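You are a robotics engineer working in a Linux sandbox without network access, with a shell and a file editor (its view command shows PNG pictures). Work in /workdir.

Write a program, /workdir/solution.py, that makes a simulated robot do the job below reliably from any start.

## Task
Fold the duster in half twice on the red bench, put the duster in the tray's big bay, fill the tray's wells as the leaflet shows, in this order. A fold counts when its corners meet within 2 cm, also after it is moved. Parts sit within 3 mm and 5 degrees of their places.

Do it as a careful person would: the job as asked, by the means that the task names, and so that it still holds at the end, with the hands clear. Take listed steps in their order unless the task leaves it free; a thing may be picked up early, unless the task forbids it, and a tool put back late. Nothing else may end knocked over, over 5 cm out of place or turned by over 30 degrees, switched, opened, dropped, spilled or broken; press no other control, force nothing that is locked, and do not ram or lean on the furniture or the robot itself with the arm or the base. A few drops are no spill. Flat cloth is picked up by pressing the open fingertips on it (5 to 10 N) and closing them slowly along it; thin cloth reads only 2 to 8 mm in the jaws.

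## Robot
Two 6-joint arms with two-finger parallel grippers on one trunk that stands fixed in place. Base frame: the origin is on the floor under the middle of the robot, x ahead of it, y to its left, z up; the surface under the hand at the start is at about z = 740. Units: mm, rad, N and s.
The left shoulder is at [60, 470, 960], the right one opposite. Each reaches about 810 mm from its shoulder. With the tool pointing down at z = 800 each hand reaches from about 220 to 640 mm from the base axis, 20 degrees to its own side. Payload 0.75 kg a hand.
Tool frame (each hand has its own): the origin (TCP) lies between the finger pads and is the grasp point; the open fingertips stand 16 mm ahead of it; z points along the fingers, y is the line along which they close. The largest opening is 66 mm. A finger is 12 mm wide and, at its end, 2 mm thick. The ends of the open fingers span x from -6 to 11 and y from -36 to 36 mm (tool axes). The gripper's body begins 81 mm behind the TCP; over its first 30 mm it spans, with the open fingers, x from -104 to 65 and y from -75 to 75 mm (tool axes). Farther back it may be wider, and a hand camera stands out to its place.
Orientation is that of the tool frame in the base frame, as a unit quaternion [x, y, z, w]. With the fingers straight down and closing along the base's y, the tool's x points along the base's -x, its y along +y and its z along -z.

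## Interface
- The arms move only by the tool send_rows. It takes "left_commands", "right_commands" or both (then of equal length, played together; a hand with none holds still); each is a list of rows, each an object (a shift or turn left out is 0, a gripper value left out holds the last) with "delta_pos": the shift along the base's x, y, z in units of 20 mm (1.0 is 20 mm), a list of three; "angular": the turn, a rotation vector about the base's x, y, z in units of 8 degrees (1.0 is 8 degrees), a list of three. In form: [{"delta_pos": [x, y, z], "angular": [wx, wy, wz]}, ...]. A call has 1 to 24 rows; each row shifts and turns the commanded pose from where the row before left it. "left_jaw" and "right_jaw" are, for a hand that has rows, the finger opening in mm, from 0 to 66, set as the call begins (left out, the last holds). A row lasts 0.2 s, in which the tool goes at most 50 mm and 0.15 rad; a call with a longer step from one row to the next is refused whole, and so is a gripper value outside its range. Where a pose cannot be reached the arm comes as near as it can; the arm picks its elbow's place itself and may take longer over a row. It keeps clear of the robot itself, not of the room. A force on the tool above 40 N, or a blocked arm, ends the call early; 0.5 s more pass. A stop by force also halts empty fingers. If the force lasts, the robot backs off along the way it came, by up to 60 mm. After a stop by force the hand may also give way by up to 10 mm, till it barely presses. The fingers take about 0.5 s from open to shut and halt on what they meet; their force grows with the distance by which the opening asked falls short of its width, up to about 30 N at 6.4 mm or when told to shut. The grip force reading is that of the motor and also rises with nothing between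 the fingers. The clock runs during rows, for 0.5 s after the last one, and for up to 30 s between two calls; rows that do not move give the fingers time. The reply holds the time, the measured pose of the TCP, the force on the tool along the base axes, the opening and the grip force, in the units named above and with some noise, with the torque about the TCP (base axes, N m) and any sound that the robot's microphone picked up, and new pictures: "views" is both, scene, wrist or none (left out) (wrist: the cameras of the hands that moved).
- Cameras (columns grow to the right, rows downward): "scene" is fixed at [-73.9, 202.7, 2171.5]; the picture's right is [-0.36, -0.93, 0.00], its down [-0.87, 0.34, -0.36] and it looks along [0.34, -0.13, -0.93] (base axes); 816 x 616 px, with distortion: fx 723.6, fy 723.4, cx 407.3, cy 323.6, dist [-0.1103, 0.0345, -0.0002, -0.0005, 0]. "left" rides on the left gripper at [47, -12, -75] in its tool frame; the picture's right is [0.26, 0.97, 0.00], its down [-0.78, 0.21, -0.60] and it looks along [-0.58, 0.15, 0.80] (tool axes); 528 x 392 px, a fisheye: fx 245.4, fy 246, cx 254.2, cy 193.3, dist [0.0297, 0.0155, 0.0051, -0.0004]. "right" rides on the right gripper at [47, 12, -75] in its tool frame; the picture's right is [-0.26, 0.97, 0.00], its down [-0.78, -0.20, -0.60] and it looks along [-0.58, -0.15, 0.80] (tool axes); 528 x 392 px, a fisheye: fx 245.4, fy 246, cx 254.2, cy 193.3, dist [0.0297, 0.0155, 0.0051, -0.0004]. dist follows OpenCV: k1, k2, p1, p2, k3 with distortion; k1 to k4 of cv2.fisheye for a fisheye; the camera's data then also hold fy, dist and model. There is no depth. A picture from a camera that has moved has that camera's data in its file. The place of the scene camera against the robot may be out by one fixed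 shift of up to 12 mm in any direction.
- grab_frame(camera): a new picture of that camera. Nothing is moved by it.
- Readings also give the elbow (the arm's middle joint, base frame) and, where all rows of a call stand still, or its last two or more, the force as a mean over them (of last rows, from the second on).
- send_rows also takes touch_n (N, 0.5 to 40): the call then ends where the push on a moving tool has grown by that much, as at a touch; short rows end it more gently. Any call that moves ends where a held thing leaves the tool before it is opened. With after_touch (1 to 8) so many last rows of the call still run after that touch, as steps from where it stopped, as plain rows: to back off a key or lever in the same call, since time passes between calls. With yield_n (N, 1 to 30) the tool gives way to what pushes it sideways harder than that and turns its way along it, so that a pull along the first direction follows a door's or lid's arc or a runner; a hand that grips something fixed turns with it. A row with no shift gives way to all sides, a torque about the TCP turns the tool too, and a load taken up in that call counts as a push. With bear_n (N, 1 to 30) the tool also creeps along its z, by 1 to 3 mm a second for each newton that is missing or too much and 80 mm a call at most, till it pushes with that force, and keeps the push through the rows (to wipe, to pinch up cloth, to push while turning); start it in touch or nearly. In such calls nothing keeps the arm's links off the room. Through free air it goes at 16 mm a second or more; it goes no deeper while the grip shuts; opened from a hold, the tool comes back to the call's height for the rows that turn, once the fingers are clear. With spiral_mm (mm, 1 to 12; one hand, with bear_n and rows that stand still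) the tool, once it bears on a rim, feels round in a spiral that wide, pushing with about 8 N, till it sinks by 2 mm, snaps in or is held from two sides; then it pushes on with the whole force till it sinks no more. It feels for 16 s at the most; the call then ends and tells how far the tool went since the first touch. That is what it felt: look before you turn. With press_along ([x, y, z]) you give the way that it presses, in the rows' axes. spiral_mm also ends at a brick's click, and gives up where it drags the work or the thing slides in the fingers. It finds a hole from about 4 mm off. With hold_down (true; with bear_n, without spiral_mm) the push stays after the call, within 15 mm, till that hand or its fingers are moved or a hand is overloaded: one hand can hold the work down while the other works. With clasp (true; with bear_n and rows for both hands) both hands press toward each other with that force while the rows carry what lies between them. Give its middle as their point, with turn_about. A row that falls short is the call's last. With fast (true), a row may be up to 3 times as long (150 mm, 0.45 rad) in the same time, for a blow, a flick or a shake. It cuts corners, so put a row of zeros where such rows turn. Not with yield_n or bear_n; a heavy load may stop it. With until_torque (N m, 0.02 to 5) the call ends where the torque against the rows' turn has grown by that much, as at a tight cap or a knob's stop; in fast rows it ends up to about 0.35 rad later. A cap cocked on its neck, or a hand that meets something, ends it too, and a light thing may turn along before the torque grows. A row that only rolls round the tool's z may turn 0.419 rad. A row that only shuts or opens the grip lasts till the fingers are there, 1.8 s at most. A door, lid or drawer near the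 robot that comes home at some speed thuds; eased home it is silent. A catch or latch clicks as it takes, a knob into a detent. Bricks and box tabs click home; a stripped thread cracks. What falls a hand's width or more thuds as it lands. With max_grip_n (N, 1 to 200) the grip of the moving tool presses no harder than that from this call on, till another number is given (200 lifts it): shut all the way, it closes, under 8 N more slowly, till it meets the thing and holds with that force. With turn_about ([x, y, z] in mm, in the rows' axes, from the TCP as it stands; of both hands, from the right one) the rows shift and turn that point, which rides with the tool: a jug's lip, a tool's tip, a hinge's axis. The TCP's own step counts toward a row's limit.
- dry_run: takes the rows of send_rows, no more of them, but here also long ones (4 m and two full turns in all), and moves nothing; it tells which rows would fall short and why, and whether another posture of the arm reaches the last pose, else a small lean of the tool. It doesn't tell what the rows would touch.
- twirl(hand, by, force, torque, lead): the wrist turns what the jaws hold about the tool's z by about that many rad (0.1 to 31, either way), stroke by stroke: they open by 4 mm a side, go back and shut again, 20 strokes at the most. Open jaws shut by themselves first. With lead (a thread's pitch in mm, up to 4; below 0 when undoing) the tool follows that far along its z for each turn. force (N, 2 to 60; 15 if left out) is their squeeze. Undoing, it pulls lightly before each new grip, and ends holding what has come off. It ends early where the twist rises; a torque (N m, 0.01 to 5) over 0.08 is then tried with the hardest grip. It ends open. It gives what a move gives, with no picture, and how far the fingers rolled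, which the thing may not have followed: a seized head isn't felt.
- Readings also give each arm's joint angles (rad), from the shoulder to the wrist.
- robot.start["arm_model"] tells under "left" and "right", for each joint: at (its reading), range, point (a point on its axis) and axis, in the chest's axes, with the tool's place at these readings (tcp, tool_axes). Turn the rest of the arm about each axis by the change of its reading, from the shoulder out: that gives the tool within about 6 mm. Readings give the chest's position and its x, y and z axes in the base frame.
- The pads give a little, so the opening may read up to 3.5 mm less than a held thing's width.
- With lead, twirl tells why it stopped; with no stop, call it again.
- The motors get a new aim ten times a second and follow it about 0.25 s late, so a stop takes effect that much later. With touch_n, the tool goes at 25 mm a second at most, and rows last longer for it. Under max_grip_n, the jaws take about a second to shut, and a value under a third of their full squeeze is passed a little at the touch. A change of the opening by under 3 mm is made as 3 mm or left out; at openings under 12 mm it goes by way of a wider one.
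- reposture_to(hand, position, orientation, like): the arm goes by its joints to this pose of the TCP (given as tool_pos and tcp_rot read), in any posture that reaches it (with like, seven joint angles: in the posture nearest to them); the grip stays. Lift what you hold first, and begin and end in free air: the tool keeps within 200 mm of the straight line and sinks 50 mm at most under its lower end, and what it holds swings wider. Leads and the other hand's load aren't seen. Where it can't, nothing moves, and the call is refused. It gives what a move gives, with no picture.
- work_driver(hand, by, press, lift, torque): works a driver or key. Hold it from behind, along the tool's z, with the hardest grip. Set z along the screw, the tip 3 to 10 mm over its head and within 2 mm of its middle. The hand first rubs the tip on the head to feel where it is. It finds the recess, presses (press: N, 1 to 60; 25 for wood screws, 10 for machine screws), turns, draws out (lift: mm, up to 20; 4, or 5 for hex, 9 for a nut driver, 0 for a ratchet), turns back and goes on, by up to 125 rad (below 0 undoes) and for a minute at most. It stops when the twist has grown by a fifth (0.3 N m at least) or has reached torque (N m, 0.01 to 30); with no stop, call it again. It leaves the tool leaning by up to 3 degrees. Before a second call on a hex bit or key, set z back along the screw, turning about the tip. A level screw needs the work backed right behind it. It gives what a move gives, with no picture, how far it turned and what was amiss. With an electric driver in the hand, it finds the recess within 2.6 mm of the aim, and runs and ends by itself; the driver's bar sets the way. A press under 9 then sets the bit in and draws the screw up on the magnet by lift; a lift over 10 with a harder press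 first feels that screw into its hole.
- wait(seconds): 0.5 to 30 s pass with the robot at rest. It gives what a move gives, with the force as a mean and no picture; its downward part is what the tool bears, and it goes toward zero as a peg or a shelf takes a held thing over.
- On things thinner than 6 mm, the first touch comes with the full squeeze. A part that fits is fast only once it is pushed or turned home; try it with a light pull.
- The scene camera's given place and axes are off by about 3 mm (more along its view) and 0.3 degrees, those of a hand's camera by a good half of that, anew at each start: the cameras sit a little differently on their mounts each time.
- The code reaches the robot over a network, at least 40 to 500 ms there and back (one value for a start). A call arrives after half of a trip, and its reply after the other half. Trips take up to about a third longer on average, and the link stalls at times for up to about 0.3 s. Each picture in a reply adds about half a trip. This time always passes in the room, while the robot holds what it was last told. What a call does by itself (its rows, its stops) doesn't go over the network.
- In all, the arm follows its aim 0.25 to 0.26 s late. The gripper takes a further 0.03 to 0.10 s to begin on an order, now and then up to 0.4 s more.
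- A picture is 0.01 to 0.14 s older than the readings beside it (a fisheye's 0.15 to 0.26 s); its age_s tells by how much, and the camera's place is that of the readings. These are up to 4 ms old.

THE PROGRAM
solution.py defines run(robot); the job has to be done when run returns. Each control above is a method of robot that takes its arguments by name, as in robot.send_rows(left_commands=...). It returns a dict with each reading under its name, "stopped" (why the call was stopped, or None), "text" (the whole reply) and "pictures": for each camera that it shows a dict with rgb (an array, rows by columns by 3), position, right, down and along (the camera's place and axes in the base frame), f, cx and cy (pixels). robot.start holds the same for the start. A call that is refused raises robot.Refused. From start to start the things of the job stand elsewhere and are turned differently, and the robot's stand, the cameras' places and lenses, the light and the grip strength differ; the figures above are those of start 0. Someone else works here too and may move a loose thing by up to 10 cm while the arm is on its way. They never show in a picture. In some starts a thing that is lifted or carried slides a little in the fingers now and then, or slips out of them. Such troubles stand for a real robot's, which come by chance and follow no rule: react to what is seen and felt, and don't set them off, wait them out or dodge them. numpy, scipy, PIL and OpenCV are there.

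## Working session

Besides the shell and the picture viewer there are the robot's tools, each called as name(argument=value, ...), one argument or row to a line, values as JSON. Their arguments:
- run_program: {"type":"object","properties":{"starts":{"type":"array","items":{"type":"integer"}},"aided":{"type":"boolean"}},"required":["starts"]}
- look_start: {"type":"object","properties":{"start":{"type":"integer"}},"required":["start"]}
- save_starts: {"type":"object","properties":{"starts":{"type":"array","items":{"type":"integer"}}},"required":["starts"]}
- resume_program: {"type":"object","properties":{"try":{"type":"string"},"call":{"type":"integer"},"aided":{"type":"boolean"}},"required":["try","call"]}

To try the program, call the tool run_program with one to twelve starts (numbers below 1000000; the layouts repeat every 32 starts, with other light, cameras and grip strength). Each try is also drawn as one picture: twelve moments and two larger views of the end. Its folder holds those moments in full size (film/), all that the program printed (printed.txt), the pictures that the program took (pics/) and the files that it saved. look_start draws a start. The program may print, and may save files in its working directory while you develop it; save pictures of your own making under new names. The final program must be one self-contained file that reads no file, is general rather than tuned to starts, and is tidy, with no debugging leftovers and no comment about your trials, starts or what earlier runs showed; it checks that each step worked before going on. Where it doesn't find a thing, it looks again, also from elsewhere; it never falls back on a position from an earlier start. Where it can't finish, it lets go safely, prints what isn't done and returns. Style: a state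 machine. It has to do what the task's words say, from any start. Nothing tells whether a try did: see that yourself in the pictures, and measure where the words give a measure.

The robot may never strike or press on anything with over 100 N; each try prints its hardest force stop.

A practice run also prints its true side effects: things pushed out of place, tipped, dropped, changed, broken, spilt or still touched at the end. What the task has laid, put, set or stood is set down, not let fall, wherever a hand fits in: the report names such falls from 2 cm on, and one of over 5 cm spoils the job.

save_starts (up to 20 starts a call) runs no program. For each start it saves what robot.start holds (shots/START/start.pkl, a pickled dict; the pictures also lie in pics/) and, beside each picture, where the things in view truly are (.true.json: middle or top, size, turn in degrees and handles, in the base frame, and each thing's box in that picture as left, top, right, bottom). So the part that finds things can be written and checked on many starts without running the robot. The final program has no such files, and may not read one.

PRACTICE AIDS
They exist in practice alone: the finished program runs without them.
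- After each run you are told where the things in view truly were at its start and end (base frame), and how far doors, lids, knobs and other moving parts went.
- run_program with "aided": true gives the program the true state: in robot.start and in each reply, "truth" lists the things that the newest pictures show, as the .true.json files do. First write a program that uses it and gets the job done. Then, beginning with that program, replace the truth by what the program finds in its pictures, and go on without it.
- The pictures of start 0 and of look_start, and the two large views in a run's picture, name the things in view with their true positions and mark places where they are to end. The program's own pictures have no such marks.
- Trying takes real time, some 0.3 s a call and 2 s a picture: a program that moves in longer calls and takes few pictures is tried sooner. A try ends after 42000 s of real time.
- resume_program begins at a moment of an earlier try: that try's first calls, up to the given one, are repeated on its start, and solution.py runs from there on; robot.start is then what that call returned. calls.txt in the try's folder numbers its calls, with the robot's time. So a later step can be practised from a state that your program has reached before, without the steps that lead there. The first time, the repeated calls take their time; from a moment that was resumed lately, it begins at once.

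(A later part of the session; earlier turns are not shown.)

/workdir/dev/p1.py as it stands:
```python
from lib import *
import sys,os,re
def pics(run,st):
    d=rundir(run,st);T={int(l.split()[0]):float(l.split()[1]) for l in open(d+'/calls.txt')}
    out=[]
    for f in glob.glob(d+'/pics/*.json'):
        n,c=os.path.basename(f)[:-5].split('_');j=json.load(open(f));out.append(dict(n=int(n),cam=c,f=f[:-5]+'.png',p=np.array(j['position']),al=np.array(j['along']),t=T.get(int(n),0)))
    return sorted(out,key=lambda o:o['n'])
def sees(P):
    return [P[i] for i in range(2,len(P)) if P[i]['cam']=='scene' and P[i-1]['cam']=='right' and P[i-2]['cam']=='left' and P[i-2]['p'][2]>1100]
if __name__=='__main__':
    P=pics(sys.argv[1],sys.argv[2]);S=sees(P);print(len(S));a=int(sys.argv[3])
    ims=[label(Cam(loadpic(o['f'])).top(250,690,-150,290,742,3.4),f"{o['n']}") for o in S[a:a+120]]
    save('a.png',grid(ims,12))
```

```bash
cd /workdir/dev; cat src/20_arm.py; cat devtail.py; cat src/27_room.py
```

```text
# ---------------------------------------------------------------- arms

UPPER_ARM = np.array([60.0, 0.0, 300.0])
FOREARM = 300.0
HAND_LENGTH = 199.7
JOINT_FRICTION = np.array([2.2, 14.0, 6.5, 1.0, 3.0, 3.0]) * 1e-3   # as lag behind the aim
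JOINT_SOFTNESS = np.array([0, 3.27, 0.87, 3.33, 5.73, 0]) * 1e-6      # per N mm
HAND_WEIGHT, ELBOW_WEIGHT = 15.0, 3.67


class Arm:
    """Kinematics of one arm, its readings, and the error between read and true poses.

    The error holds six joint offsets, a shift and turn of the shoulder, and a shift and
    turn of the camera on its mount (mm and degrees).
    """

    def __init__(self, name, start):
        model = start["arm_model"][name]
        self.name = name
        self.side = 1 if name == "left" else -1
        self.shoulder = np.round(start["chest position"]) + model["point"][1]
        self.signs = np.array([-self.side, 1, 1, -self.side, 1, -self.side])
        self.low, self.high = np.delete(model["range"], 2, axis=0).T
        self.error = np.zeros(18)
        self.lag = np.zeros(6)
        self.held = None
        self.gain = camera_gain(start["pictures"][name])
        self.read(start)
        self.resync()
        view = View(start["pictures"][name])
        p, axes = self.read_pose
        self.mount = (view.position - p) @ axes, axes.T @ view.axes

    def read(self, reply):
        self.read_pose = (np.array(reply[self.name + "_tool_pos"], float),
                          Rotation.from_quat(reply[self.name + "_tcp_rot"]).as_matrix())
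        self.joints = np.delete(reply[self.name + "_joint angles"], 2) * self.signs
        self.gap = reply[self.name + "_finger_gap"]
        self.force = np.array(reply.get(self.name + "_mean force", reply[self.name + "_ft_force"]))
        self.p, self.axes = self.true_pose(*self.read_pose, self.joints)

    def resync(self):
        """Take the pose that the arm has come to rest in as the one it aims at."""
        self.p, self.axes = self.true_pose(*self.read_pose, self.joints)
        self.aim = self.p, self.axes
        self.aim_joints = self.solve(*self.read_pose)
        self.command = self.offset(*self.read_pose, self.aim_joints,
                                   self.sag(self.aim_joints) + self.lag)

    def chain(self, q):
        """Elbow, wrist, TCP and the axes of the forearm's end and of the tool."""
        axes = rot_z(q[0]) @ rot_y(q[1])
        elbow = self.shoulder + axes @ UPPER_ARM
        fore = axes @ rot_y(q[2]) @ rot_z(q[3])
        wrist = elbow + fore[:, 2] * FOREARM
        tool = fore @ rot_y(q[4]) @ rot_z(q[5])
        return elbow, wrist, wrist + tool[:, 2] * HAND_LENGTH, fore, tool

    def solve(self, p, axes):
        """Joint angles for a read pose; the elbow is straight where it is too far."""
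        wrist = p - axes[:, 2] * HAND_LENGTH - self.shoulder
        upper, crook = norm(UPPER_ARM), np.arctan2(UPPER_ARM[0], UPPER_ARM[2])
        cosine = (wrist @ wrist - upper ** 2 - FOREARM ** 2) / (2 * upper * FOREARM)
        bend = np.arccos(np.clip(cosine, -1, 1))
        lift = (np.arctan2(norm(wrist[:2]), wrist[2])
                - np.arctan2(FOREARM * np.sin(bend), upper + FOREARM * np.cos(bend)))
        rest = (rot_z(heading(wrist)) @ rot_y(lift + bend)).T @ axes
        return np.array([heading(wrist), lift - crook, bend + crook, heading(rest[:, 2]),
                         np.arccos(np.clip(rest[2, 2], -1, 1)), np.arctan2(rest[2, 1], -rest[2, 0])])

    def slack(self, p, axes):
        """The least angle by which a true pose keeps the joints off their ends, and the
        elbow and the wrist from standing straight."""
        q = self.as_read(p, axes)[2]
        return min(*(q - self.low - 0.05), *(self.high - q - 0.05), (q[2] - 0.42) / 2,
                   q[4] - 0.2, 1.45 - abs(q[3]))

    def stretch(self, p, axes):
        return norm(p - axes[:, 2] * HAND_LENGTH - self.shoulder)

    def reaches(self, p, axes):
        return self.slack(p, axes) > 0.02

    def offset(self, p, axes, q, change):
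        before, after = self.chain(q), self.chain(q + change)
        return p + after[2] - before[2], after[4] @ before[4].T @ axes

    def give(self, q, lever):
        """How far the joints yield to one newton that pushes the hand up, lever mm from the wrist."""
        elbow, wrist, _, fore, tool = self.chain(q)
        out, hand = along(q[0]), tool[:, 2] * lever
        moment = np.cross(hand, -UP) @ fore
        return -JOINT_SOFTNESS * [0, out @ (wrist + hand - self.shoulder), out @ (wrist + hand - elbow),
                                  moment[2], moment[1], 0]

    def sag(self, q):
        """How far the joints' aims must lead for the arm to hang at q."""
        lead = self.give(q, 100) * HAND_WEIGHT
        lead[1] -= JOINT_SOFTNESS[1] * ELBOW_WEIGHT * along(q[0]) @ (self.chain(q)[0] - self.shoulder)
        return lead

    def true_pose(self, p, axes, q, error=None):
        error = self.error if error is None else error
        p, axes = self.offset(p, axes, q, error[:6] * DEG)
        base = turn(error[9:12] * DEG)
        return self.shoulder + error[6:9] + base @ (p - self.shoulder), base @ axes

    def as_read(self, p, axes):
        """The readings (place, axes, joints) at which the tool truly has this pose."""
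        read_p, read_axes = p, axes
        for _ in range(3):
            got_p, got_axes = self.true_pose(read_p, read_axes, self.solve(read_p, read_axes))
            read_p, read_axes = read_p + p - got_p, read_axes @ got_axes.T @ axes
        read_axes = turn(turn_of(read_axes))
        return read_p, read_axes, self.solve(read_p, read_axes)

    def locate(self, view, error=None):
        """The view of this hand's camera from where it truly was."""
        error = self.error if error is None else error
        p, axes = self.true_pose(*view.reading, error)
        view = view.placed(p + axes @ (self.mount[0] + error[12:15]),
                           axes @ turn(error[15:] * DEG) @ self.mount[1])
        view.tool = p, axes
        return view

    def view(self, picture):
        view = View(picture, self.gain)
        axes = view.axes @ self.mount[1].T
        view.reading = view.position - axes @ self.mount[0], axes, self.joints
        view.clear = finger_free(view.placed(*self.mount), self.gap)
        return self.locate(view)

    def bearing(self, p):
        return heading(p - self.shoulder)

    def eased(self, p, yaw, tilt=(0.0, 0.0, 0.0), most=60 * DEG, tip=0.0):
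        """The pose with the point tip mm ahead of the TCP at p, leaning outward as little as
        it must beyond the given tilt; None where it is out of reach."""
        for lean in np.arange(0, most + 1e-6, 2.5 * DEG):
            axes = attitude(yaw, tilt + leaning(self.bearing(p), lean))
            if self.reaches(p - axes[:, 2] * tip, axes):
                return p - axes[:, 2] * tip, axes
        return None

    def gazing(self, p, target, below=22 * DEG):
        """A pose at p whose camera has the target this far off the fingers' direction."""
        sight = np.asarray(target, float) - p
        slope = np.arctan2(norm(sight[:2]) + 47, 75 - sight[2])
        poses = (self.eased(np.array(p, float), heading(sight),
                            leaning(heading(sight), (slope - below) * share))
                 for share in (1, 0.8, 0.6, 0.4, 0))
        return next(filter(None, poses), None)

    @property
    def rest(self):
        return np.array([270.0, self.side * 490.0, 1010.0]), attitude(0)

    def spell(self, p, axes):
        """A pose as seven numbers that can be blended without passing the wrist's end."""
        bearing = self.bearing(p)
        return np.r_[p, bearing + wrap(yaw_of(axes) - bearing), tilt_of(axes)]

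    def way(self, start, end, count):
        """Poses from start to end: straight, or by the joints where that would flip the wrist."""
        marks = np.linspace(self.spell(*start), self.spell(*end), count + 1)[1:]
        poses = [(mark[:3], attitude(mark[3], mark[4:])) for mark in marks]
        least = min(self.slack(*start), self.slack(*end), 0) - 0.06
        if all(self.slack(*pose) > least for pose in poses[::2]):
            return poses
        dbg("by joints", self.name, start[0], end[0])
        joints = np.linspace(self.as_read(*start)[2], self.as_read(*end)[2], count + 1)[1:]
        return [self.true_pose(*self.chain(q)[2::2], q) for q in joints]

    def row_to(self, p, axes):
        """The row that brings the tool to a true pose, allowing for sag and friction."""
        read_p, read_axes, q = self.as_read(p, axes)
        self.lag = np.clip(self.lag + 12 * (q - self.aim_joints), -JOINT_FRICTION, JOINT_FRICTION)
        command = self.offset(read_p, read_axes, q, self.sag(q) + self.lag)
        row = np.r_[command[0] - self.command[0], turn_of(command[1] @ self.command[1].T)]
        self.aim, self.aim_joints, self.command = (p, axes), q, command
        return row


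class Rig:
    """Moves the arms between true poses and takes pictures."""

    def __init__(self, robot):
        self.robot = robot
        self.left, self.right = (Arm(name, robot.start) for name in HANDS)
        self.arms = self.left, self.right
        self.scene_error = np.zeros(6)
        self.scene_gain = camera_gain(robot.start["pictures"]["scene"])
        self.halt = None

    def other(self, arm):
        return self.left if arm is self.right else self.right

    def take(self, reply):
        for arm in self.arms:
            arm.read(reply)
        short = [key for key in reply if "out of reach" in key]
        self.halt = reply["stopped"] or (short[0] if short else None)

    def send(self, rows, jaws=None, **options):
        """Play rows (arm -> array) in as many calls as it takes; False if they were cut short."""
        for arm, gap in (jaws or {}).items():
            options[arm.name + "_jaw"] = float(np.clip(gap, 0, OPEN))
        count = len(next(iter(rows.values())))
        for part in np.array_split(np.arange(count), -(-count // 24)):
            for arm, table in rows.items():
                options[arm.name + "_commands"] = [
                    {"delta_pos": (row[:3] / 20).tolist(), "angular": (row[3:] / (8 * DEG)).tolist()}
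                    for row in np.asarray(table, float)[part]]
            self.take(self.robot.send_rows(**options))
            if self.halt:
                for arm in rows:
                    arm.resync()
                return False
        return True

    def move(self, routes, speed=180.0, jaws=None, free=True, rest=1, **options):
        """Lead arms through their waypoints (arm -> list of true poses), keeping in step.

        After a free move the arm is taken to be where it was aimed, so that the next move
        makes up for what it missed. Without free, a miss stays on as a push.
        """
        rows = {arm: [] for arm in routes}
        for leg in zip(*routes.values()):
            spans = [arm.spell(*pose) - arm.spell(*arm.aim) for arm, pose in zip(routes, leg)]
            count = int(np.ceil(max(max(norm(s[:3]) / (0.2 * speed), norm(s[3:]) / 0.125, 0.5)
                                    for s in spans)))
            for poses in zip(*[arm.way(arm.aim, pose, count) for arm, pose in zip(routes, leg)]):
                row = {arm: arm.row_to(*pose) for arm, pose in zip(routes, poses)}
                pieces = 1 + int(max(max(norm(r[:3]) / 49, norm(r[3:]) / 0.148) for r in row.values()))
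                for arm in routes:
                    rows[arm] += [row[arm] / pieces] * pieces
        done = self.send({arm: table + [np.zeros(6)] * rest for arm, table in rows.items()},
                         jaws, **options)
        if free:
            for arm in routes:
                arm.resync()
        return done

    def settle(self, poses, within=1.5, tries=3):
        """Correct arms in free air (arm -> true pose) till they are there."""
        for _ in range(tries):
            off = {arm: [pose] for arm, pose in poses.items()
                   if norm(arm.p - pose[0]) > within
                   or norm(turn_of(pose[1] @ arm.axes.T)) > within * 0.7 * DEG}
            if not off:
                return
            self.move(off)

    def grip(self, jaws, rows=3, **options):
        return self.send({arm: np.zeros((rows, 6)) for arm in jaws}, jaws, **options)

    def look(self, arm):
        return arm.view(self.robot.grab_frame(camera=arm.name)["pictures"][arm.name])

    def scene_view(self, picture):
        view = View(picture, self.scene_gain).nudged(self.scene_error)
        view.clear = arm_free(view, {arm: arm.joints for arm in self.arms})
        return view

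    def overview(self):
        return self.scene_view(self.robot.grab_frame(camera="scene")["pictures"]["scene"])


# ---- development only
import pickle as _pk, traceback as _tb, time as _time, base64 as _b64, zlib as _zl
_LOG=[];_TXT=open('log.txt','w');_STATE=[]
def dbg(*a):
    with np.printoptions(precision=1,suppress=True,linewidth=200):
        _TXT.write('[%d] '%(len(_LOG)-1)+' '.join(('%.2f'%x if isinstance(x,(float,np.floating)) else str(x)) for x in a)+'\n');_TXT.flush()
_print=print
def print(*a): dbg('PRINT',*a)
def _pack(r):
    r=dict(r);r.pop('text',None)
    r['pictures']={k:{**p,'rgb':cv2.imencode('.png',np.ascontiguousarray(p['rgb']))[1]} for k,p in r.get('pictures',{}).items()}
    return r
class _Rec:
    n=0;tt=0
    def __init__(s,robot):
        _Rec.me=s;s._r=robot;s.start=robot.start
        for c in ('left','right','scene'):
            if c not in s.start['pictures']: s.start['pictures'][c]=robot.grab_frame(camera=c)['pictures'][c];_Rec.n+=1
        s.Refused=robot.Refused;_LOG.append(('start',{},_pack(robot.start)));s.truth={};s._t(robot.start)
    def _t(s,r):
        t=r.get('truth') or []
        for x in (t['things'] if isinstance(t,dict) else t): s.truth[x['name']]=x
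    def __getattr__(s,n):
        def f(**k):
            r=getattr(s._r,n)(**k);_LOG.append((n,k,_pack(r)));s._t(r);s.last=r;s.tt=r.get('t',s.tt);_Rec.n+=1
            for l in r['text'].split('\n'):
                if l and not l.startswith(('t:','left_','right_','chest','picture','truth','taken')) and 'joints allow' not in l and 'stops so far' not in l: dbg('   >>',l[:250])
            return r
        return f
def _wrap(main):
    def run(robot):
        try: main(_Rec(robot))
        except Exception: dbg(_tb.format_exc());_print(_tb.format_exc()[-100:])
        pics=[p for l in _LOG for p in l[2]['pictures'].values()]
        for k in range(0,len(pics),40):
            _pk.dump([p['rgb'] for p in pics[k:k+40]],open('pics%d.pkl'%(k//40),'wb'))
        for k,p in enumerate(pics): p['rgb']=k
        _pk.dump((_LOG,_STATE),open('log.pkl','wb'))
    return run
def keep(*a):
    if a[0]=='rec': return rec(a[1],**a[2])
    if a[0] in('outline','truth'):
        d=_Rec.me.truth.get('duster');C=None
        if d:
            C=np.array(d['own_corners']);D=norm(C[:,None]-C)[np.triu_indices(4,1)]
            dbg('   TRUTH',a[1] if a[0]=='truth' else '',C.astype(int).tolist(),d.get('lies_open'),D[D<70].round(),{k:v for k,v in d.items() if k not in('name','centre','corners','top_z','own_corners','lies_open','box')} or '')
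        if a[0]=='outline': a=('outline',a[1].points,[(k.point,k.angle) for k in a[1].corners()],C)
    if a[0]=='off' and a[1] in _Rec.me.truth:
        T=_Rec.me.truth;t=T['wooden kit tray'];dbg('   TOFF',np.array(T[a[1]]['centre'])-t['centre']-rot_z((t['yaw']+90)*DEG)@[*WELLS[a[1]][:2],-8+SHAPES[a[1]].height/2],a[2],t['yaw'],T[a[1]]['tilt'])
    if a[0]=='state': dbg('STATE',*a[1:],'call',_Rec.n,'t',round(getattr(_Rec.me,'tt',0)))
    if a[0]=='part' and a[1] in _Rec.me.truth: t=_Rec.me.truth[a[1]];dbg('   TRUTH',t['centre'],t.get('yaw'),t.get('tilt'))
    _STATE.append((len(_LOG)-1,_Rec.n)+a)
def restore(rig,c):
    rig.scene_error=np.array(c[2])
    for a,e in zip(rig.arms,c[3:]): a.error=np.array(e);a.resync()
    return Site(np.array(c[0]),np.array(c[1]))
import json as _js
def TC(): return np.array(_Rec.me.truth['duster']['own_corners']) if 'duster' in _Rec.me.truth else np.zeros((4,3))
def rec(tag,**k): dbg('REC',_js.dumps(dict(tag=tag,C=TC().round(1).tolist(),**{a:(np.round(b,1).tolist() if isinstance(b,np.ndarray) else b) for a,b in k.items()})))
# ---------------------------------------------------------------- room for the hands

@dataclass
class Block:
    """An upright obstacle: its place (x, y, yaw), its diameter or two sides, its top, and the
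    middles and sizes of hollows in it."""
    place: tuple
    size: tuple
    top: float
    hollows: tuple = ()

    def distance(self, points):
        points = to_local(self.place, points)
        return np.max([outside_by(points, 0, 0, *self.size), points[..., 2] - self.top,
                       *(-outside_by(points, *hollow) for hollow in self.hollows)], axis=0)


SHOULDER_BEAM = Block((60, 0, 0), (244, 1200), 865)
TRAVEL_Z = BENCH_Z + 160


def lattice(*spans, step):
    return box_corners(*(np.linspace(a, b, 2 + int((b - a) / step)) for a, b in spans))


# The hand behind the fingers in tool axes: rail, camera, two steps of a bracket, and wrist.
HAND_BOXES = np.array([((-35, 35), (-76, 76), (-110, -68)), ((35, 66), (-30, 30), (-110, -70)),
                       ((-104, -35), (-28, 28), (-111, -83)), ((-133, -35), (-28, 28), (-145, -111)),
                       ((-38, 38), (-38, 38), (-235, -110))])
FOREARM_RADIUS = 45.0
HAND_BODY = np.concatenate([lattice(*box, step=28) for box in HAND_BOXES])
FINGER_BODY = np.concatenate([(piece[:, None] + piece[None])[np.triu_indices(len(piece))] / 2
                              for piece in FINGER])


def hand_points(pose, gap):
    finger = FINGER_BODY + [0, gap / 2, 0]
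    return pose[0] + np.r_[HAND_BODY, finger, finger * [1, -1, 1]] @ pose[1].T


def room(pose, gap, blocks):
    """How far the hand keeps from the blocks, and its body from the bench."""
    points = hand_points(pose, gap)
    return min(points[:len(HAND_BODY), 2].min() - BENCH_Z - 5,
               SHOULDER_BEAM.distance(points).min() - 12,
               *(block.distance(points).min() for block in blocks))


def apart(poses, gap):
    """The distance between the two hands and forearms in these poses (arm -> pose)."""
    def forearm(arm):
        return arm.chain(arm.solve(*poses[arm]))[:2]

    distances = []
    for arm, other in itertools.permutations(poses):
        points = hand_points(poses[other], gap)
        own = (points - poses[arm][0]) @ poses[arm][1]
        beyond = np.maximum(HAND_BOXES[..., 0] - own[:, None], own[:, None] - HAND_BOXES[..., 1])
        distances += [(norm(np.maximum(beyond, 0)) + np.minimum(beyond.max(-1), 0)).min(),
                      segment_distance(points, *forearm(arm)).min() - FOREARM_RADIUS,
                      segment_distance(np.linspace(*forearm(other), 12), *forearm(arm)).min()
                      - 2 * FOREARM_RADIUS]
    return min(distances)


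def pitched(p, yaw, pitch, tip=0.0):
    """The pose with level jaws, leaning along yaw, whose point tip mm ahead of the TCP is at p."""
    axes = attitude(yaw, leaning(yaw, pitch))
    return np.asarray(p, float) - axes[:, 2] * tip, axes


def shifted(pose, by):
    return pose[0] + by, pose[1]


def both_shifted(poses, by):
    return {arm: shifted(pose, by) for arm, pose in poses.items()}


def best_pose(arm, p, cost, gap, blocks, tip=0.0, margin=8.0, yaws=np.arange(-180, 180, 7.5) * DEG,
              also=lambda pose: True):
    """The pose with level jaws at p of the least cost(yaw, pitch) that has reach and room."""
    choices = itertools.product(yaws, np.arange(-50, 51, 5) * DEG)
    for price, yaw, pitch in sorted((cost(*choice), *choice) for choice in choices):
        if price == np.inf:
            break
        pose = pitched(p, yaw, pitch, tip)
        if (arm.stretch(*pose) < 595 and room(pose, gap, blocks) > margin and arm.reaches(*pose)
                and also(pose)):
            return pose
    return None


def pair_poses(tips, yaws, before, blocks):
    """Poses of both hands with their fingertips at tips: as near to upright, to their yaws and
    to the poses before as reach and room allow."""
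    arms = list(tips)
    yaws = {arm: arm.bearing(tips[arm]) + np.clip(wrap(yaws[arm] - arm.bearing(tips[arm])), -2.6, 2.6)
            for arm in arms}
    weights = np.tile([1.3, 1.3, 1.2], 2)
    last = np.concatenate([tilt_of(before[arm][1]) for arm in arms])
    away = np.concatenate([leaning(heading(along(arm.bearing(tips[arm])) + unit(tips[other] - tips[arm])), 0.7)
                           for arm, other in itertools.permutations(arms)])

    def poses(values):
        axes = {arm: attitude(yaws[arm] + swing, (x, y, 0))
                for arm, (x, y, swing) in zip(arms, values.reshape(2, 3))}
        return {arm: (tips[arm] - axes[arm][:, 2] * TIP, axes[arm]) for arm in arms}

    def shortfalls(values):
        pair = poses(values)
        return np.maximum([26 - apart(pair, 22)] + [
            short for arm, pose in pair.items() for short in (
                11 - room(pose, 22, blocks), 12 - 150 * arm.slack(*pose), arm.stretch(*pose) - 588)], 0)

    for first in (last, away):
        values = least_squares(lambda v: np.r_[weights * v, 0.5 * (v - last), 0.4 * shortfalls(v)],
                               first + 0.01, diff_step=1e-4, xtol=3e-3, ftol=1e-3, max_nfev=30).x
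        if shortfalls(values).max() < 7:
            return poses(values)
    raise Trouble("the hands have no room to hold the duster there")


def aloft(arm, pose, z=TRAVEL_Z):
    """The pose raised to at least this height, drawn in toward the shoulder if it has to be."""
    p = at_height(pose[0], max(pose[0][2], z))
    for back in range(0, 90, 10):
        if arm.slack(p - along(arm.bearing(p)) * back, pose[1]) > -0.02:
            return p - along(arm.bearing(p)) * back, pose[1]
    return p, pose[1]


def travel(rig, poses, jaws=None, speed=220.0, **options):
    """Take hands to their poses (arm -> pose) over the top of what stands on the bench."""
    return rig.move({arm: [aloft(arm, arm.aim), aloft(arm, pose), pose]
                     for arm, pose in poses.items()}, speed, jaws, rest=2, **options)
```

```bash
cd /workdir; ls runs/061_start209 runs/061_start209/film; ls runs/061_start209/pics | tail -8; ls runs/061_start213/pics | tail -8; du -sh runs/06* runs/05* | sort -k2 | awk '{print $1,$2}' | tr '\n' ';'; cat dev/p2.py
```

```text
runs/061_start209:
calls.txt
film
film.png
pics
printed.txt
solution.py

runs/061_start209/film:
00_0s.png
01_6067s.png
02_6816s.png
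03_7115s.png
04_7689s.png
05_8040s.png
06_8356s.png
07_8566s.png
08_8786s.png
09_8944s.png
10_9096s.png
11_9644s.png
993_right.json
993_right.png
995_scene.json
995_scene.png
997_left.json
997_left.png
998_right.json
998_right.png
768_right.json
768_right.png
779_right.json
779_right.png
782_right.json
782_right.png
785_right.json
785_right.png
4.2M runs/050_start36;4.3M runs/050_start37;2.8M runs/050_start38;4.1M runs/050_start39;3.9M runs/050_start40;2.5M runs/050_start41;4.2M runs/050_start42;3.8M runs/050_start50;3.9M runs/050_start53;4.3M runs/050_start54;4.8M runs/051_start0;5.6M runs/051_start1;4.6M runs/051_start10;5.1M runs/051_start12;4.5M runs/051_start15;4.7M runs/051_start2;5.1M runs/051_start22;5.0M runs/051_start24;4.7M runs/051_start3;4.7M runs/051_start6;5.2M runs/051_start7;4.8M runs/051_start8;4.8M runs/052_start0;4.8M runs/052_start1;4.5M runs/052_start10;4.6M runs/052_start2;4.8M runs/052_start22;4.6M runs/052_start24;4.6M runs/052_start3;4.9M runs/052_start4;4.8M runs/052_start8;4.8M runs/052_start9;2.5M runs/053_start0;2.4M runs/053_start1;2.7M runs/053_start10;2.8M runs/053_start12;2.8M runs/053_start15;2.8M runs/053_start2;2.4M runs/053_start22;2.8M runs/053_start24;2.9M runs/053_start3;2.9M runs/053_start4;3.0M runs/053_start8;2.7M runs/053_start9;3.8M runs/054_start69;3.6M runs/054_start70;3.7M runs/054_start71;3.5M runs/054_start75;3.3M runs/054_start77;3.2M runs/054_start78;3.4M runs/054_start80;3.0M runs/054_start81;3.6M runs/054_start82;4.2M runs/054_start83;3.8M runs/054_start84;3.9M runs/054_start87;4.2M runs/055_start100;7.0M runs/055_start101;4.3M runs/055_start102;4.0M runs/055_start103;4.1M runs/055_start104;3.5M runs/055_start105;4.6M runs/055_start106;4.4M runs/055_start107;4.1M runs/055_start108;4.3M runs/055_start109;4.4M runs/055_start110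;4.6M runs/055_start111;4.0M runs/056_start112;4.4M runs/056_start113;4.4M runs/056_start114;4.4M runs/056_start115;4.5M runs/056_start116;4.3M runs/056_start117;4.5M runs/056_start118;4.7M runs/056_start119;3.9M runs/056_start120;3.9M runs/056_start121;3.9M runs/056_start122;4.0M runs/056_start123;4.1M runs/057_start124;3.9M runs/057_start125;4.0M runs/057_start126;3.9M runs/057_start127;4.2M runs/057_start128;4.0M runs/057_start129;3.7M runs/057_start130;3.8M runs/057_start131;4.0M runs/057_start132;3.5M runs/057_start133;3.8M runs/057_start137;4.0M runs/057_start155;85M runs/058_start166;89M runs/058_start167;86M runs/058_start168;84M runs/058_start169;43M runs/058_start170;69M runs/058_start171;87M runs/058_start172;28M runs/058_start173;22M runs/058_start174;58M runs/058_start175;54M runs/058_start176;73M runs/058_start177;95M runs/059_start178;57M runs/059_start179;59M runs/059_start180;82M runs/059_start181;58M runs/059_start182;50M runs/059_start183;53M runs/059_start184;48M runs/059_start185;75M runs/059_start186;72M runs/059_start187;77M runs/059_start188;67M runs/059_start189;150M runs/060_start190;162M runs/060_start191;158M runs/060_start192;141M runs/060_start193;180M runs/060_start194;180M runs/060_start195;168M runs/060_start196;126M runs/060_start197;175M runs/060_start198;153M runs/060_start199;180M runs/060_start200;179M runs/060_start201;124M runs/061_start202;259M runs/061_start203;53M runs/061_start204;92M runs/061_start205;197M runs/061_start206;96M runs/061_start207;343M runs/061_start208;385M runs/061_start209;80M runs/061_start210;269M runs/061_start211;367M runs/061_start212;57M runs/061_start213;from p1 import *
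def nears(P):
    # pairs of close looks that follow a see
    out=[]
    for i in range(2,len(P)-2):
        if P[i]['cam']=='scene' and P[i-2]['p'][2]>1100 and P[i+1]['cam']=='left' and P[i+2]['cam']=='right' and P[i+1]['n']==P[i]['n']+2 and 880<P[i+1]['p'][2]<940: out.append((P[i],P[i+1],P[i+2]))
    return out
if __name__=='__main__':
    ims=[]
    for a in sys.argv[1:]:
        st,lo,hi=map(int,a.split(':'))
        for s,l,r in nears(pics(61,st)):
            if lo<=s['n']<=hi:
                for o in(l,r):
                    im=loadpic(o['f'])['rgb'];x=250 if o['cam']=='left' else 255
                    ims.append(label(cv2.resize(im[30:160,x-65:x+65],None,fx=1.5,fy=1.5,interpolation=cv2.INTER_CUBIC),f"{st} {s['n']}"))
    save('a.png',grid(ims[:56],8));print(len(ims))
```

```bash
cd /workdir/dev; cat p1.py; python3 - <<'P'
import glob,cv2,numpy as np
ims=[]
for st in (209,213):
    fs=sorted(glob.glob(f'/workdir/runs/061_start{st}/pics/*_right.png'),key=lambda f:int(f.split('/')[-1].split('_')[0]))[-2:]
    ims.append(np.hstack([cv2.imread(f) for f in fs]))
cv2.imwrite('/workdir/tmp/a.png',np.vstack(ims))
P
```

```text
from lib import *
import sys,os,re
def pics(run,st):
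    d=rundir(run,st);T={int(l.split()[0]):float(l.split()[1]) for l in open(d+'/calls.txt')}
    out=[]
    for f in glob.glob(d+'/pics/*.json'):
        n,c=os.path.basename(f)[:-5].split('_');j=json.load(open(f));out.append(dict(n=int(n),cam=c,f=f[:-5]+'.png',p=np.array(j['position']),al=np.array(j['along']),t=T.get(int(n),0)))
    return sorted(out,key=lambda o:o['n'])
def sees(P):
    return [P[i] for i in range(2,len(P)) if P[i]['cam']=='scene' and P[i-1]['cam']=='right' and P[i-2]['cam']=='left' and P[i-2]['p'][2]>1100]
if __name__=='__main__':
    P=pics(sys.argv[1],sys.argv[2]);S=sees(P);print(len(S));a=int(sys.argv[3])
    ims=[label(Cam(loadpic(o['f'])).top(250,690,-150,290,742,3.4),f"{o['n']}") for o in S[a:a+120]]
    save('a.png',grid(ims,12))
```

View /workdir/tmp/a.png

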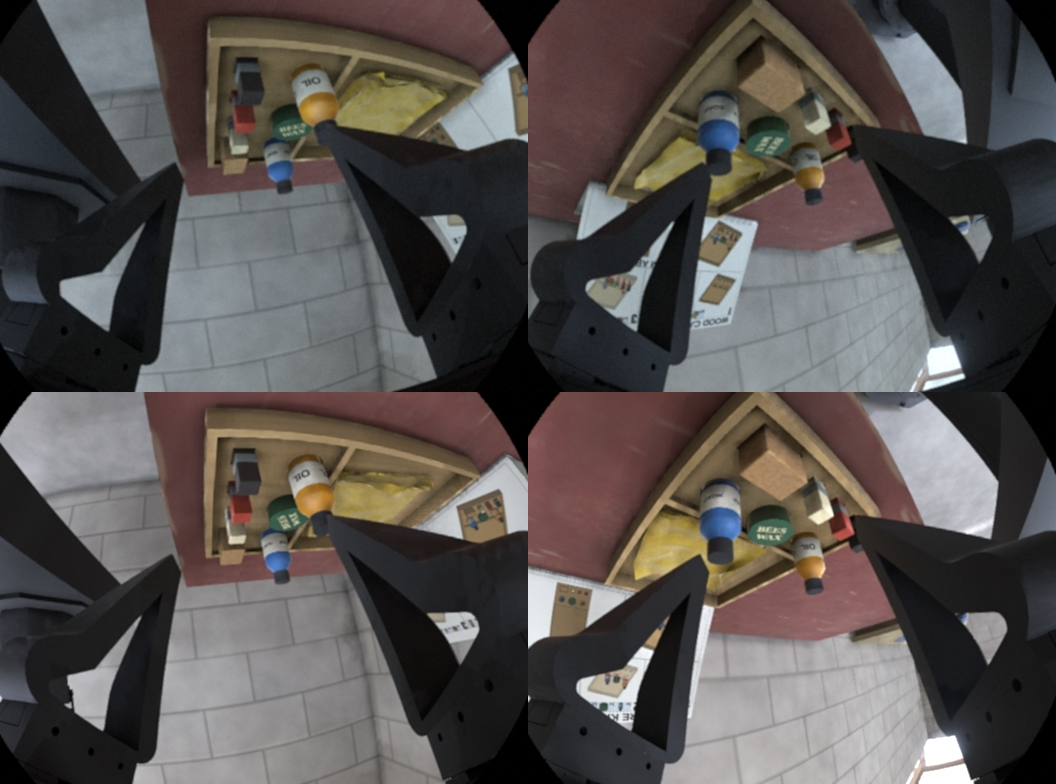

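```bash
cd /workdir/dev; cat r32.py; python3 r32.py 209 212 2>&1 | cut -c1-900 | head -20; python3 p2.py 209:0:3000 212:0:2500
```

```text
import sys,re,glob,json,numpy as np
from numpy.linalg import norm
num=lambda s:[float(x) for x in re.findall(r'-?\d+\.?\d*',s)]
def timeline(d):
    E=[[] for _ in range(4)];C=None;pend=[];state=''
    near=lambda p:int(np.argmin(norm(C[:,:2]-p[:2],axis=1)))
    for l in open(d+'/log.txt'):
        if l[0]!='[' or not l[1].isdigit(): continue
        t=l[l.index(']')+1:].strip()
        if t.startswith('STATE'): state=t.split()[1];kind='t'
        if t.startswith('TRUTH') and '[[' in t: C=np.array(json.loads(t[t.index('[['):t.index(']]')+2]),float)
        if t.startswith('REC'):
            r=json.loads(t[4:]);C=np.array(r['C'])
            if r['tag']=='over' and state=='fold_once' and first:
                first=0
                for p,b in zip(r['ends'],r['blunt']): k=near(np.array(p));E[k].append('%d'%round(max(b,0)))
            if r['tag']=='before':
                first=1
                for k in np.argsort(C[:,0])[:2]: E[k].append('h')
            if r['tag']=='I0':
                for k in np.argsort(C[:,0])[:2]: E[k].append('i')
            if r['tag']=='strip':
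                for k in np.argsort(C[:,1])[:2]: E[k].append('S')
        if t.startswith('near corner') and state=='ready_hem':
            v=num(t);k=near(np.array(v[:3]));E[k].append('%d'%round(max(v[-1],0)))
        if t.startswith('nearest corner'): p=np.array(num(t)[:3])
        if t.startswith('close look'):
            k=near(p)
            if norm(C[k,:2]-p[:2])<30: E[k].append('C')
        if t.startswith('first grip'):
            p=np.array(num(t)[:3]);k=near(p)
        if t.startswith('take side'):
            v=num(t[t.rindex('[array'):])
            for p in(np.array(v[:3]),np.array(v[3:6])):
                k=near(p)
                if norm(C[k,:2]-p[:2])<60: E[k].append('e')
    return E
if __name__=='__main__':
  for run in sys.argv[1:]:
    for d in sorted(glob.glob(f'/workdir/runs/{run}_start*')):
        print(d[-3:],' | '.join(re.sub(r'(?<=[a-zA-Z]) | (?=[a-zA-Z])','',' '.join(e)) for e in timeline(d)))
232
```

View /workdir/tmp/a.png

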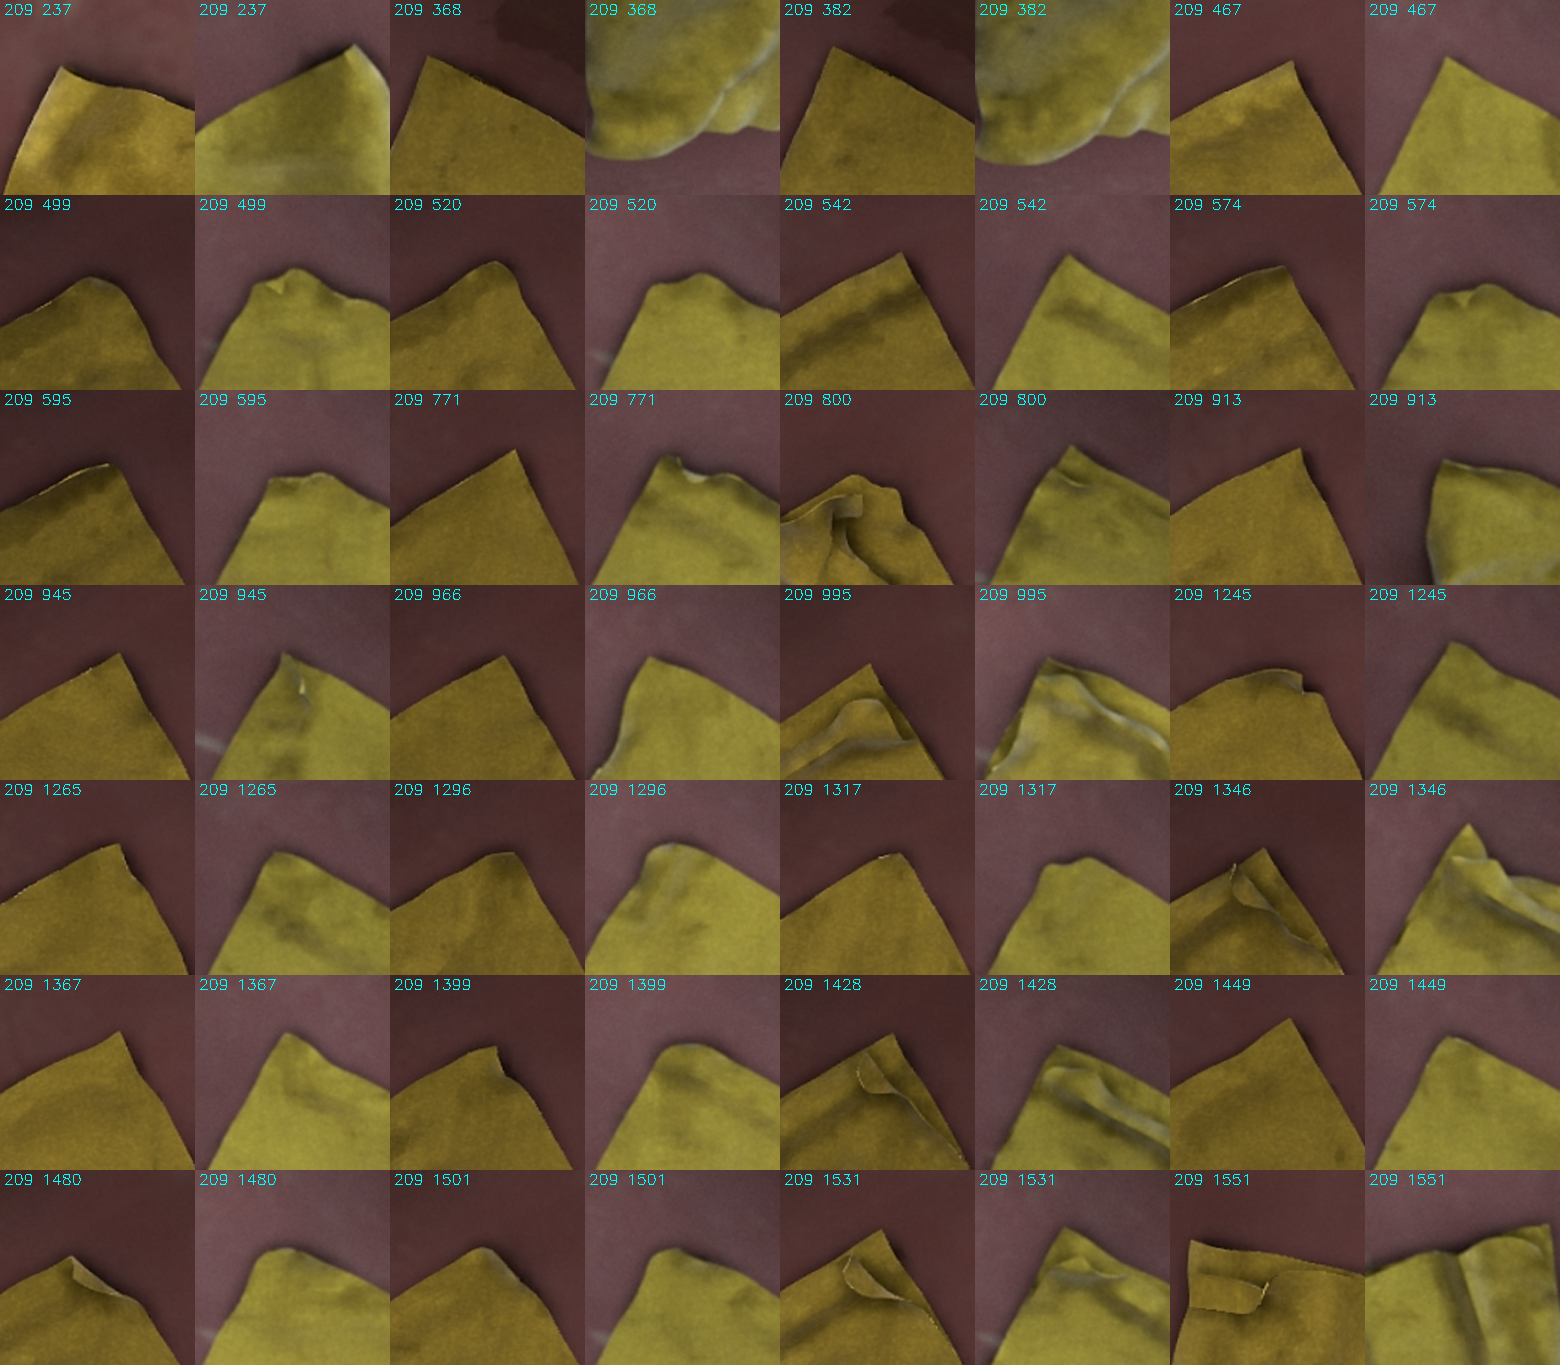

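```bash
cd /workdir/dev; cat mkpeek.py t16.py r26.py r33.py; ls ../tmp | head -40; python3 t16.py 2>&1 | tail -100 | cut -c1-200
```

```text
import sys,pickle,glob,re,json,os
from lib import *
import sol
from sol import unit,norm
os.makedirs('/workdir/tmp/pk',exist_ok=True)
for n in sys.argv[1:]:
  D=[]
  for d in sorted(glob.glob(f'/workdir/runs/{n}_start*')):
    if "STATE find_parts" not in open(d+"/log.txt").read() or not os.path.exists(d+'/log.pkl'): continue
    st=d.split('start')[-1]
    try: o=Off(n,st);l=o.l
    except FileNotFoundError: continue
    for s in l.S:
        if s[2]=='outline': ol=s[3]
        if s[2]=='peek':
            try: v=o.view(s[0])
            except FileNotFoundError: v=None
            D.append(dict(run=n,st=st,i=s[0],F=s[3],C=s[4],tag=s[5],a=s[6],view=v,site=o.site,ol=ol))
  for k in range(0,len(D),30): pickle.dump(D[k:k+30],open(f'/workdir/tmp/pk/{n}_{k}.pkl','wb'))
  print(n,len(D),sum(d['view'] is not None for d in D))
import pickle,sys,time,glob,json
from lib import *
import sol
from sol import unit,norm
D=[d for f in sorted(glob.glob('/workdir/tmp/pk/*.pkl')) for d in pickle.load(open(f,'rb'))]
R=[]
for d in D:
    if d['tag']=='X' and d['a']==0 and d['view'] is not None:
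        F=d['F'];C=d['C'];W=unit(F[[3,1]]-F[0])
        T=sol.TopPly(d['view'],d['site'],F[0],W)
        try: blunt=sol.CloseLook(d['view'],d['site'],F[0],W).blunt
        except sol.Trouble: blunt=99
        box=max(cv2.minAreaRect(np.float32(d['ol'][:,:2]))[1])
        L=(C-F[0])@np.r_[W,[[0,0,1]]].T;L=L[np.argsort(L[:,2])]
        d.update(miss=T.miss(),ruf=T.ruffle()*1000,blunt=blunt,box=box,L=L,sp=norm(C[:,None]-C).max(),sp2=norm((C[:,None]-C)[...,:2]).max(),adj=norm(C-np.roll(C,1,0)).max());R.append(d)
if __name__=='__main__':
  print(len(R),sum(d['sp']<=20 for d in R))
  for d in sorted(R,key=lambda d:d['miss']):
    if 0<=d['miss']<19: print(d['run'],d['st'],d['i'],'miss %4.1f box %.0f blunt %4.1f ruf %2.0f sp %2.0f adj %2.0f 2d %2.0f'%(d['miss'],d['box'],d['blunt'],d['ruf'],d['sp'],d['adj'],d['sp2']),'BAD' if d['sp']>20 else '   ',d['L'].round().astype(int).tolist() if d['sp']>20 else '')
from r1 import *
from numpy.linalg import norm
def loc(C):
    return C
R=[];RS=[]
for n in sys.argv[1:]:
  for r in recs(n):
    C=r['C'];t=r['tag']
    if t=='before':
        near=np.argsort(C[:,0])[:2];near=near[np.argsort(-C[near,1])]
        far=sorted([i for i in range(4) if i not in near],key=lambda i:-C[i,1]);o=[far[0],near[0],near[1],far[1]];B=C[o];hem=norm(B[1]-B[2]);i0=r['i']
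    if t=='laid' and r['h']==30:
        S=C[o];w=S[0]-S[3];w[2]=0;ln=norm(w);w/=ln;M=np.array([np.cross(w,[0,0,1]),w,[0,0,1]])
        s=dict(id=f"{n} {r['s']}:{i0}",n=n,l=M@(S[1]-S[0]),r=M@(S[2]-S[3]),hem=hem,tail=ln,top=norm(S[1]-S[2]),bz=B[1:3,2]-741);RS.append(s)
    if t=='X':
        X=C[o];F=np.array(r['F']);w=F[0]-F[1];w/=norm(w);M=np.array([np.cross(w,[0,0,1]),w,[0,0,1]])
        s['X']=(X[1:]-X[0])@M.T;s['sp']=norm(X[:,None]-X,axis=-1).max()
if __name__=='__main__':
 for s in RS:
    if s['n']==sys.argv[-1]: print(s['id'],'hem %.0f tail %.0f top %.0f'%(s['hem'],s['tail'],s['top']),'L',f(s['l']),'R',f(s['r']),*(['->',f(s['X'][0]),'|',f(s['X'][1]),'|',f(s['X'][2]),'=%.0f'%s['sp']] if 'X' in s else []))
 for n in sys.argv[1:]:
    A=np.array([np.r_[s['l'],s['r']] for s in RS if s['n']==n]);m=np.median(A,0);print(n,len(A),'F1',f(m),'sd',f(1.48*np.median(abs(A-m),0)))
    A=np.array([s['X'].ravel() for s in RS if s['n']==n and 'X' in s]);m=np.median(A,0);print(n,len(A),'F2',f(m),'sd',f(1.48*np.median(abs(A-m),0)))
import sys,re,glob,json,numpy as np
num=lambda s:[float(x) for x in re.findall(r'-?\d+\.?\d*',s)]
for run in sys.argv[1:]:
  for d in sorted(glob.glob(f'/workdir/runs/{run}_start*')):
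    row=None
    for l in open(d+'/log.txt'):
        if l[0]!='[' or not l[1].isdigit(): continue
        t=l[l.index(']')+1:].strip()
        if t.startswith('see'):
            a=num(t)[:3]
            if row: print(*row,'->',a[0]);row=None
        if t.startswith('take side') and a[0]<.56 and a[1]<185 and a[2]>300: row=[run,d[-3:],l[:l.index(']')+1]];g=0
        if row and t.startswith('pinched'): row+=num(t)[:2]
        if row and t.startswith('pressed'): row+=[re.findall(r"'[lr]', -?\d+, \d+",t)]
        if row and t.startswith('go') and not g: g=1;row+=['lifted',*num(t)[::6]]
a.png
b.png
left.png
log.txt
m0.png
m1.png
m2.png
m3.png
pk
right.png
103 41
059 187 688 miss  3.6 box 165 blunt  0.8 ruf 70 sp 198 adj 198 2d 197 BAD [[-6, 5, -1], [-4, 2, 2], [-4, 3, 3], [143, 132, 7]]
060 201 330 miss  3.6 box 163 blunt  0.9 ruf 16 sp 10 adj 10 2d  8     
059 181 295 miss  3.6 box 165 blunt  2.4 ruf 74 sp 141 adj 141 2d 140 BAD [[-4, 7, -1], [1, 6, 0], [94, 102, 2], [-5, -1, 6]]
060 190 437 miss  4.1 box 169 blunt  3.7 ruf 15 sp 22 adj 22 2d 21 BAD [[4, 22, -1], [4, 24, 0], [3, 3, 3], [0, 4, 7]]
059 184 565 miss  4.3 box 170 blunt  5.2 ruf 12 sp 19 adj 19 2d 18     
057 133 276 miss  4.3 box 177 blunt  4.2 ruf 26 sp 40 adj 40 2d 40 BAD [[-4, 19, -1], [-7, 8, 0], [9, 2, 2], [32, 3, 3]]
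060 192 438 miss  5.3 box 171 blunt  4.8 ruf 14 sp 20 adj 20 2d 19 BAD [[20, 12, -1], [14, 7, -1], [0, 11, 4], [3, 6, 5]]
058 177 567 miss  5.7 box 163 blunt  0.7 ruf  9 sp 13 adj 10 2d  7     
059 180 298 miss  5.7 box 163 blunt  2.3 ruf 15 sp 11 adj 11 2d  7     
055 106 242 miss  6.1 box 172 blunt  3.2 ruf  8 sp 21 adj 21 2d 18 BAD [[6, 13, -1], [8, 14, 0], [3, -3, 11], [7, 3, 14]]
056 123 359 miss  6.3 box 170 blunt  5.4 ruf 72 sp 127 adj 127 2d 127 BAD [[-1, 8, -1], [37, 126, 1], [7, 3, 3], [1, 1, 4]]
055 111 262 miss  6.7 box 164 blunt  5.2 ruf 12 sp 13 adj 10 2d 10     
056 120 590 miss  6.7 box 164 blunt  3.0 ruf 25 sp 200 adj 200 2d 200 BAD [[13, 9, -1], [8, 17, 1], [5, 13, 7], [154, 149, 13]]
057 124 239 miss  7.2 box 163 blunt  3.3 ruf 15 sp 15 adj 13 2d  7     
059 183 438 miss  7.5 box 162 blunt  5.6 ruf 10 sp 21 adj 21 2d 20 BAD [[-4, 9, -1], [-5, 12, 3], [4, -5, 7], [0, -5, 8]]
058 176 215 miss  7.6 box 164 blunt  3.8 ruf 14 sp 17 adj 17 2d  9     
057 129 207 miss  7.8 box 161 blunt  5.9 ruf 11 sp 12 adj 12 2d  9     
059 183 733 miss  8.0 box 162 blunt  6.2 ruf  8 sp 23 adj 23 2d 21 BAD [[-4, 10, -1], [-7, 13, 3], [10, 0, 11], [0, -2, 11]]
057 126 301 miss  8.9 box 163 blunt  3.1 ruf  7 sp 13 adj 13 2d  7     
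059 188 241 miss  9.2 box 166 blunt  0.2 ruf 14 sp 12 adj  9 2d 12     
057 155 306 miss  9.5 box 162 blunt  2.6 ruf 12 sp 13 adj 11 2d  6     
060 201 770 miss  9.5 box 165 blunt  2.6 ruf 13 sp 21 adj 21 2d 16 BAD [[9, 15, -2], [6, 13, -1], [4, 0, 9], [2, 4, 15]]
060 194 813 miss  9.7 box 161 blunt  3.7 ruf 10 sp 10 adj  9 2d  8     
055 107 723 miss  9.7 box 163 blunt  0.3 ruf 11 sp 18 adj 18 2d 12     
060 192 577 miss  9.9 box 164 blunt  0.8 ruf 18 sp 17 adj 17 2d 14     
055 106 441 miss 11.1 box 165 blunt  1.9 ruf 15 sp 12 adj 11 2d  6     
058 171 400 miss 11.1 box 165 blunt  3.4 ruf 14 sp 17 adj 17 2d  7     
058 175 808 miss 11.2 box 173 blunt -1.4 ruf 161 sp 77 adj 77 2d 77 BAD [[3, 0, -1], [-3, 30, -1], [5, 25, 1], [17, 77, 6]]
057 129 409 miss 11.7 box 165 blunt  5.1 ruf 15 sp 14 adj 14 2d 12     
055 105 261 miss 11.9 box 172 blunt  1.3 ruf 13 sp 25 adj 24 2d 24 BAD [[4, 22, -1], [12, 21, -1], [5, -2, 6], [14, 4, 10]]
055 105 475 miss 12.0 box 164 blunt  0.2 ruf 22 sp 21 adj 21 2d 21 BAD [[2, 0, -1], [17, 14, 1], [4, -1, 6], [4, 7, 11]]
055 107 557 miss 12.0 box 163 blunt -0.4 ruf 15 sp 18 adj 18 2d  9     
059 179 824 miss 12.3 box 165 blunt  5.7 ruf  8 sp 19 adj 19 2d 17     
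057 155 474 miss 12.4 box 160 blunt  1.8 ruf 11 sp 16 adj 16 2d  7     
060 193 597 miss 12.5 box 171 blunt  5.3 ruf 12 sp 15 adj 15 2d 10     
057 127 240 miss 13.1 box 163 blunt  2.1 ruf 12 sp 18 adj 18 2d 13     
057 132 424 miss 13.4 box 167 blunt  3.8 ruf 17 sp 23 adj 21 2d 22 BAD [[5, 19, -1], [3, 22, 0], [6, 0, 6], [12, 5, 9]]
055 107 300 miss 13.5 box 171 blunt  1.8 ruf  9 sp 21 adj 21 2d 19 BAD [[5, 4, 0], [11, -2, 0], [-4, 2, 2], [15, 1, 11]]
058 172 615 miss 13.6 box 163 blunt  0.6 ruf 14 sp 18 adj 18 2d 10     
056 122 407 miss 13.7 box 174 blunt  1.4 ruf 15 sp 23 adj 21 2d 23 BAD [[-1, -1, -1], [0, 22, -1], [6, 18, 0], [0, 12, 16]]
059 189 603 miss 14.2 box 166 blunt  1.0 ruf 16 sp 24 adj 24 2d 15 BAD [[1, -1, -1], [3, -3, 5], [14, 3, 16], [12, 5, 19]]
055 100 398 miss 14.5 box 164 blunt  1.0 ruf  7 sp 17 adj 17 2d 10     
060 195 309 miss 14.7 box 169 blunt  5.2 ruf  9 sp 18 adj 18 2d 13     
057 137 540 miss 15.2 box 173 blunt -0.3 ruf 15 sp 31 adj 31 2d 27 BAD [[6, -1, -1], [3, 26, -1], [10, 23, -1], [20, 6, 14]]
060 194 345 miss 15.3 box 164 blunt  5.3 ruf 13 sp 14 adj 14 2d 12     
057 131 425 miss 15.5 box 166 blunt  3.2 ruf 10 sp 11 adj 11 2d  9     
059 181 836 miss 15.7 box 165 blunt  2.6 ruf 17 sp 16 adj 13 2d 13     
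060 194 487 miss 15.8 box 171 blunt  0.7 ruf  9 sp 37 adj 37 2d 37 BAD [[10, 15, -1], [27, 29, 0], [3, 2, 3], [7, 6, 11]]
060 191 446 miss 15.8 box 165 blunt  0.8 ruf 15 sp 17 adj 15 2d 13     
060 190 273 miss 15.8 box 164 blunt  1.4 ruf  9 sp 17 adj 17 2d 12     
059 186 663 miss 16.7 box 163 blunt  0.9 ruf 17 sp 15 adj 15 2d  8     
057 128 229 miss 17.3 box 163 blunt  2.0 ruf 11 sp 21 adj 21 2d 14 BAD [[2, 6, -1], [3, 4, -1], [7, 2, 6], [16, 7, 14]]
055 110 291 miss 17.3 box 171 blunt  3.7 ruf 17 sp 19 adj 19 2d 16     
055 109 513 miss 17.8 box 170 blunt  0.2 ruf 11 sp 15 adj 15 2d 14     
055 106 734 miss 18.6 box 165 blunt  0.7 ruf 18 sp 19 adj 19 2d 11     
059 178 900 miss 18.8 box 170 blunt  3.3 ruf 15 sp 21 adj 21 2d 18 BAD [[12, 6, -1], [5, 7, 2], [12, 9, 11], [21, 1, 14]]
```

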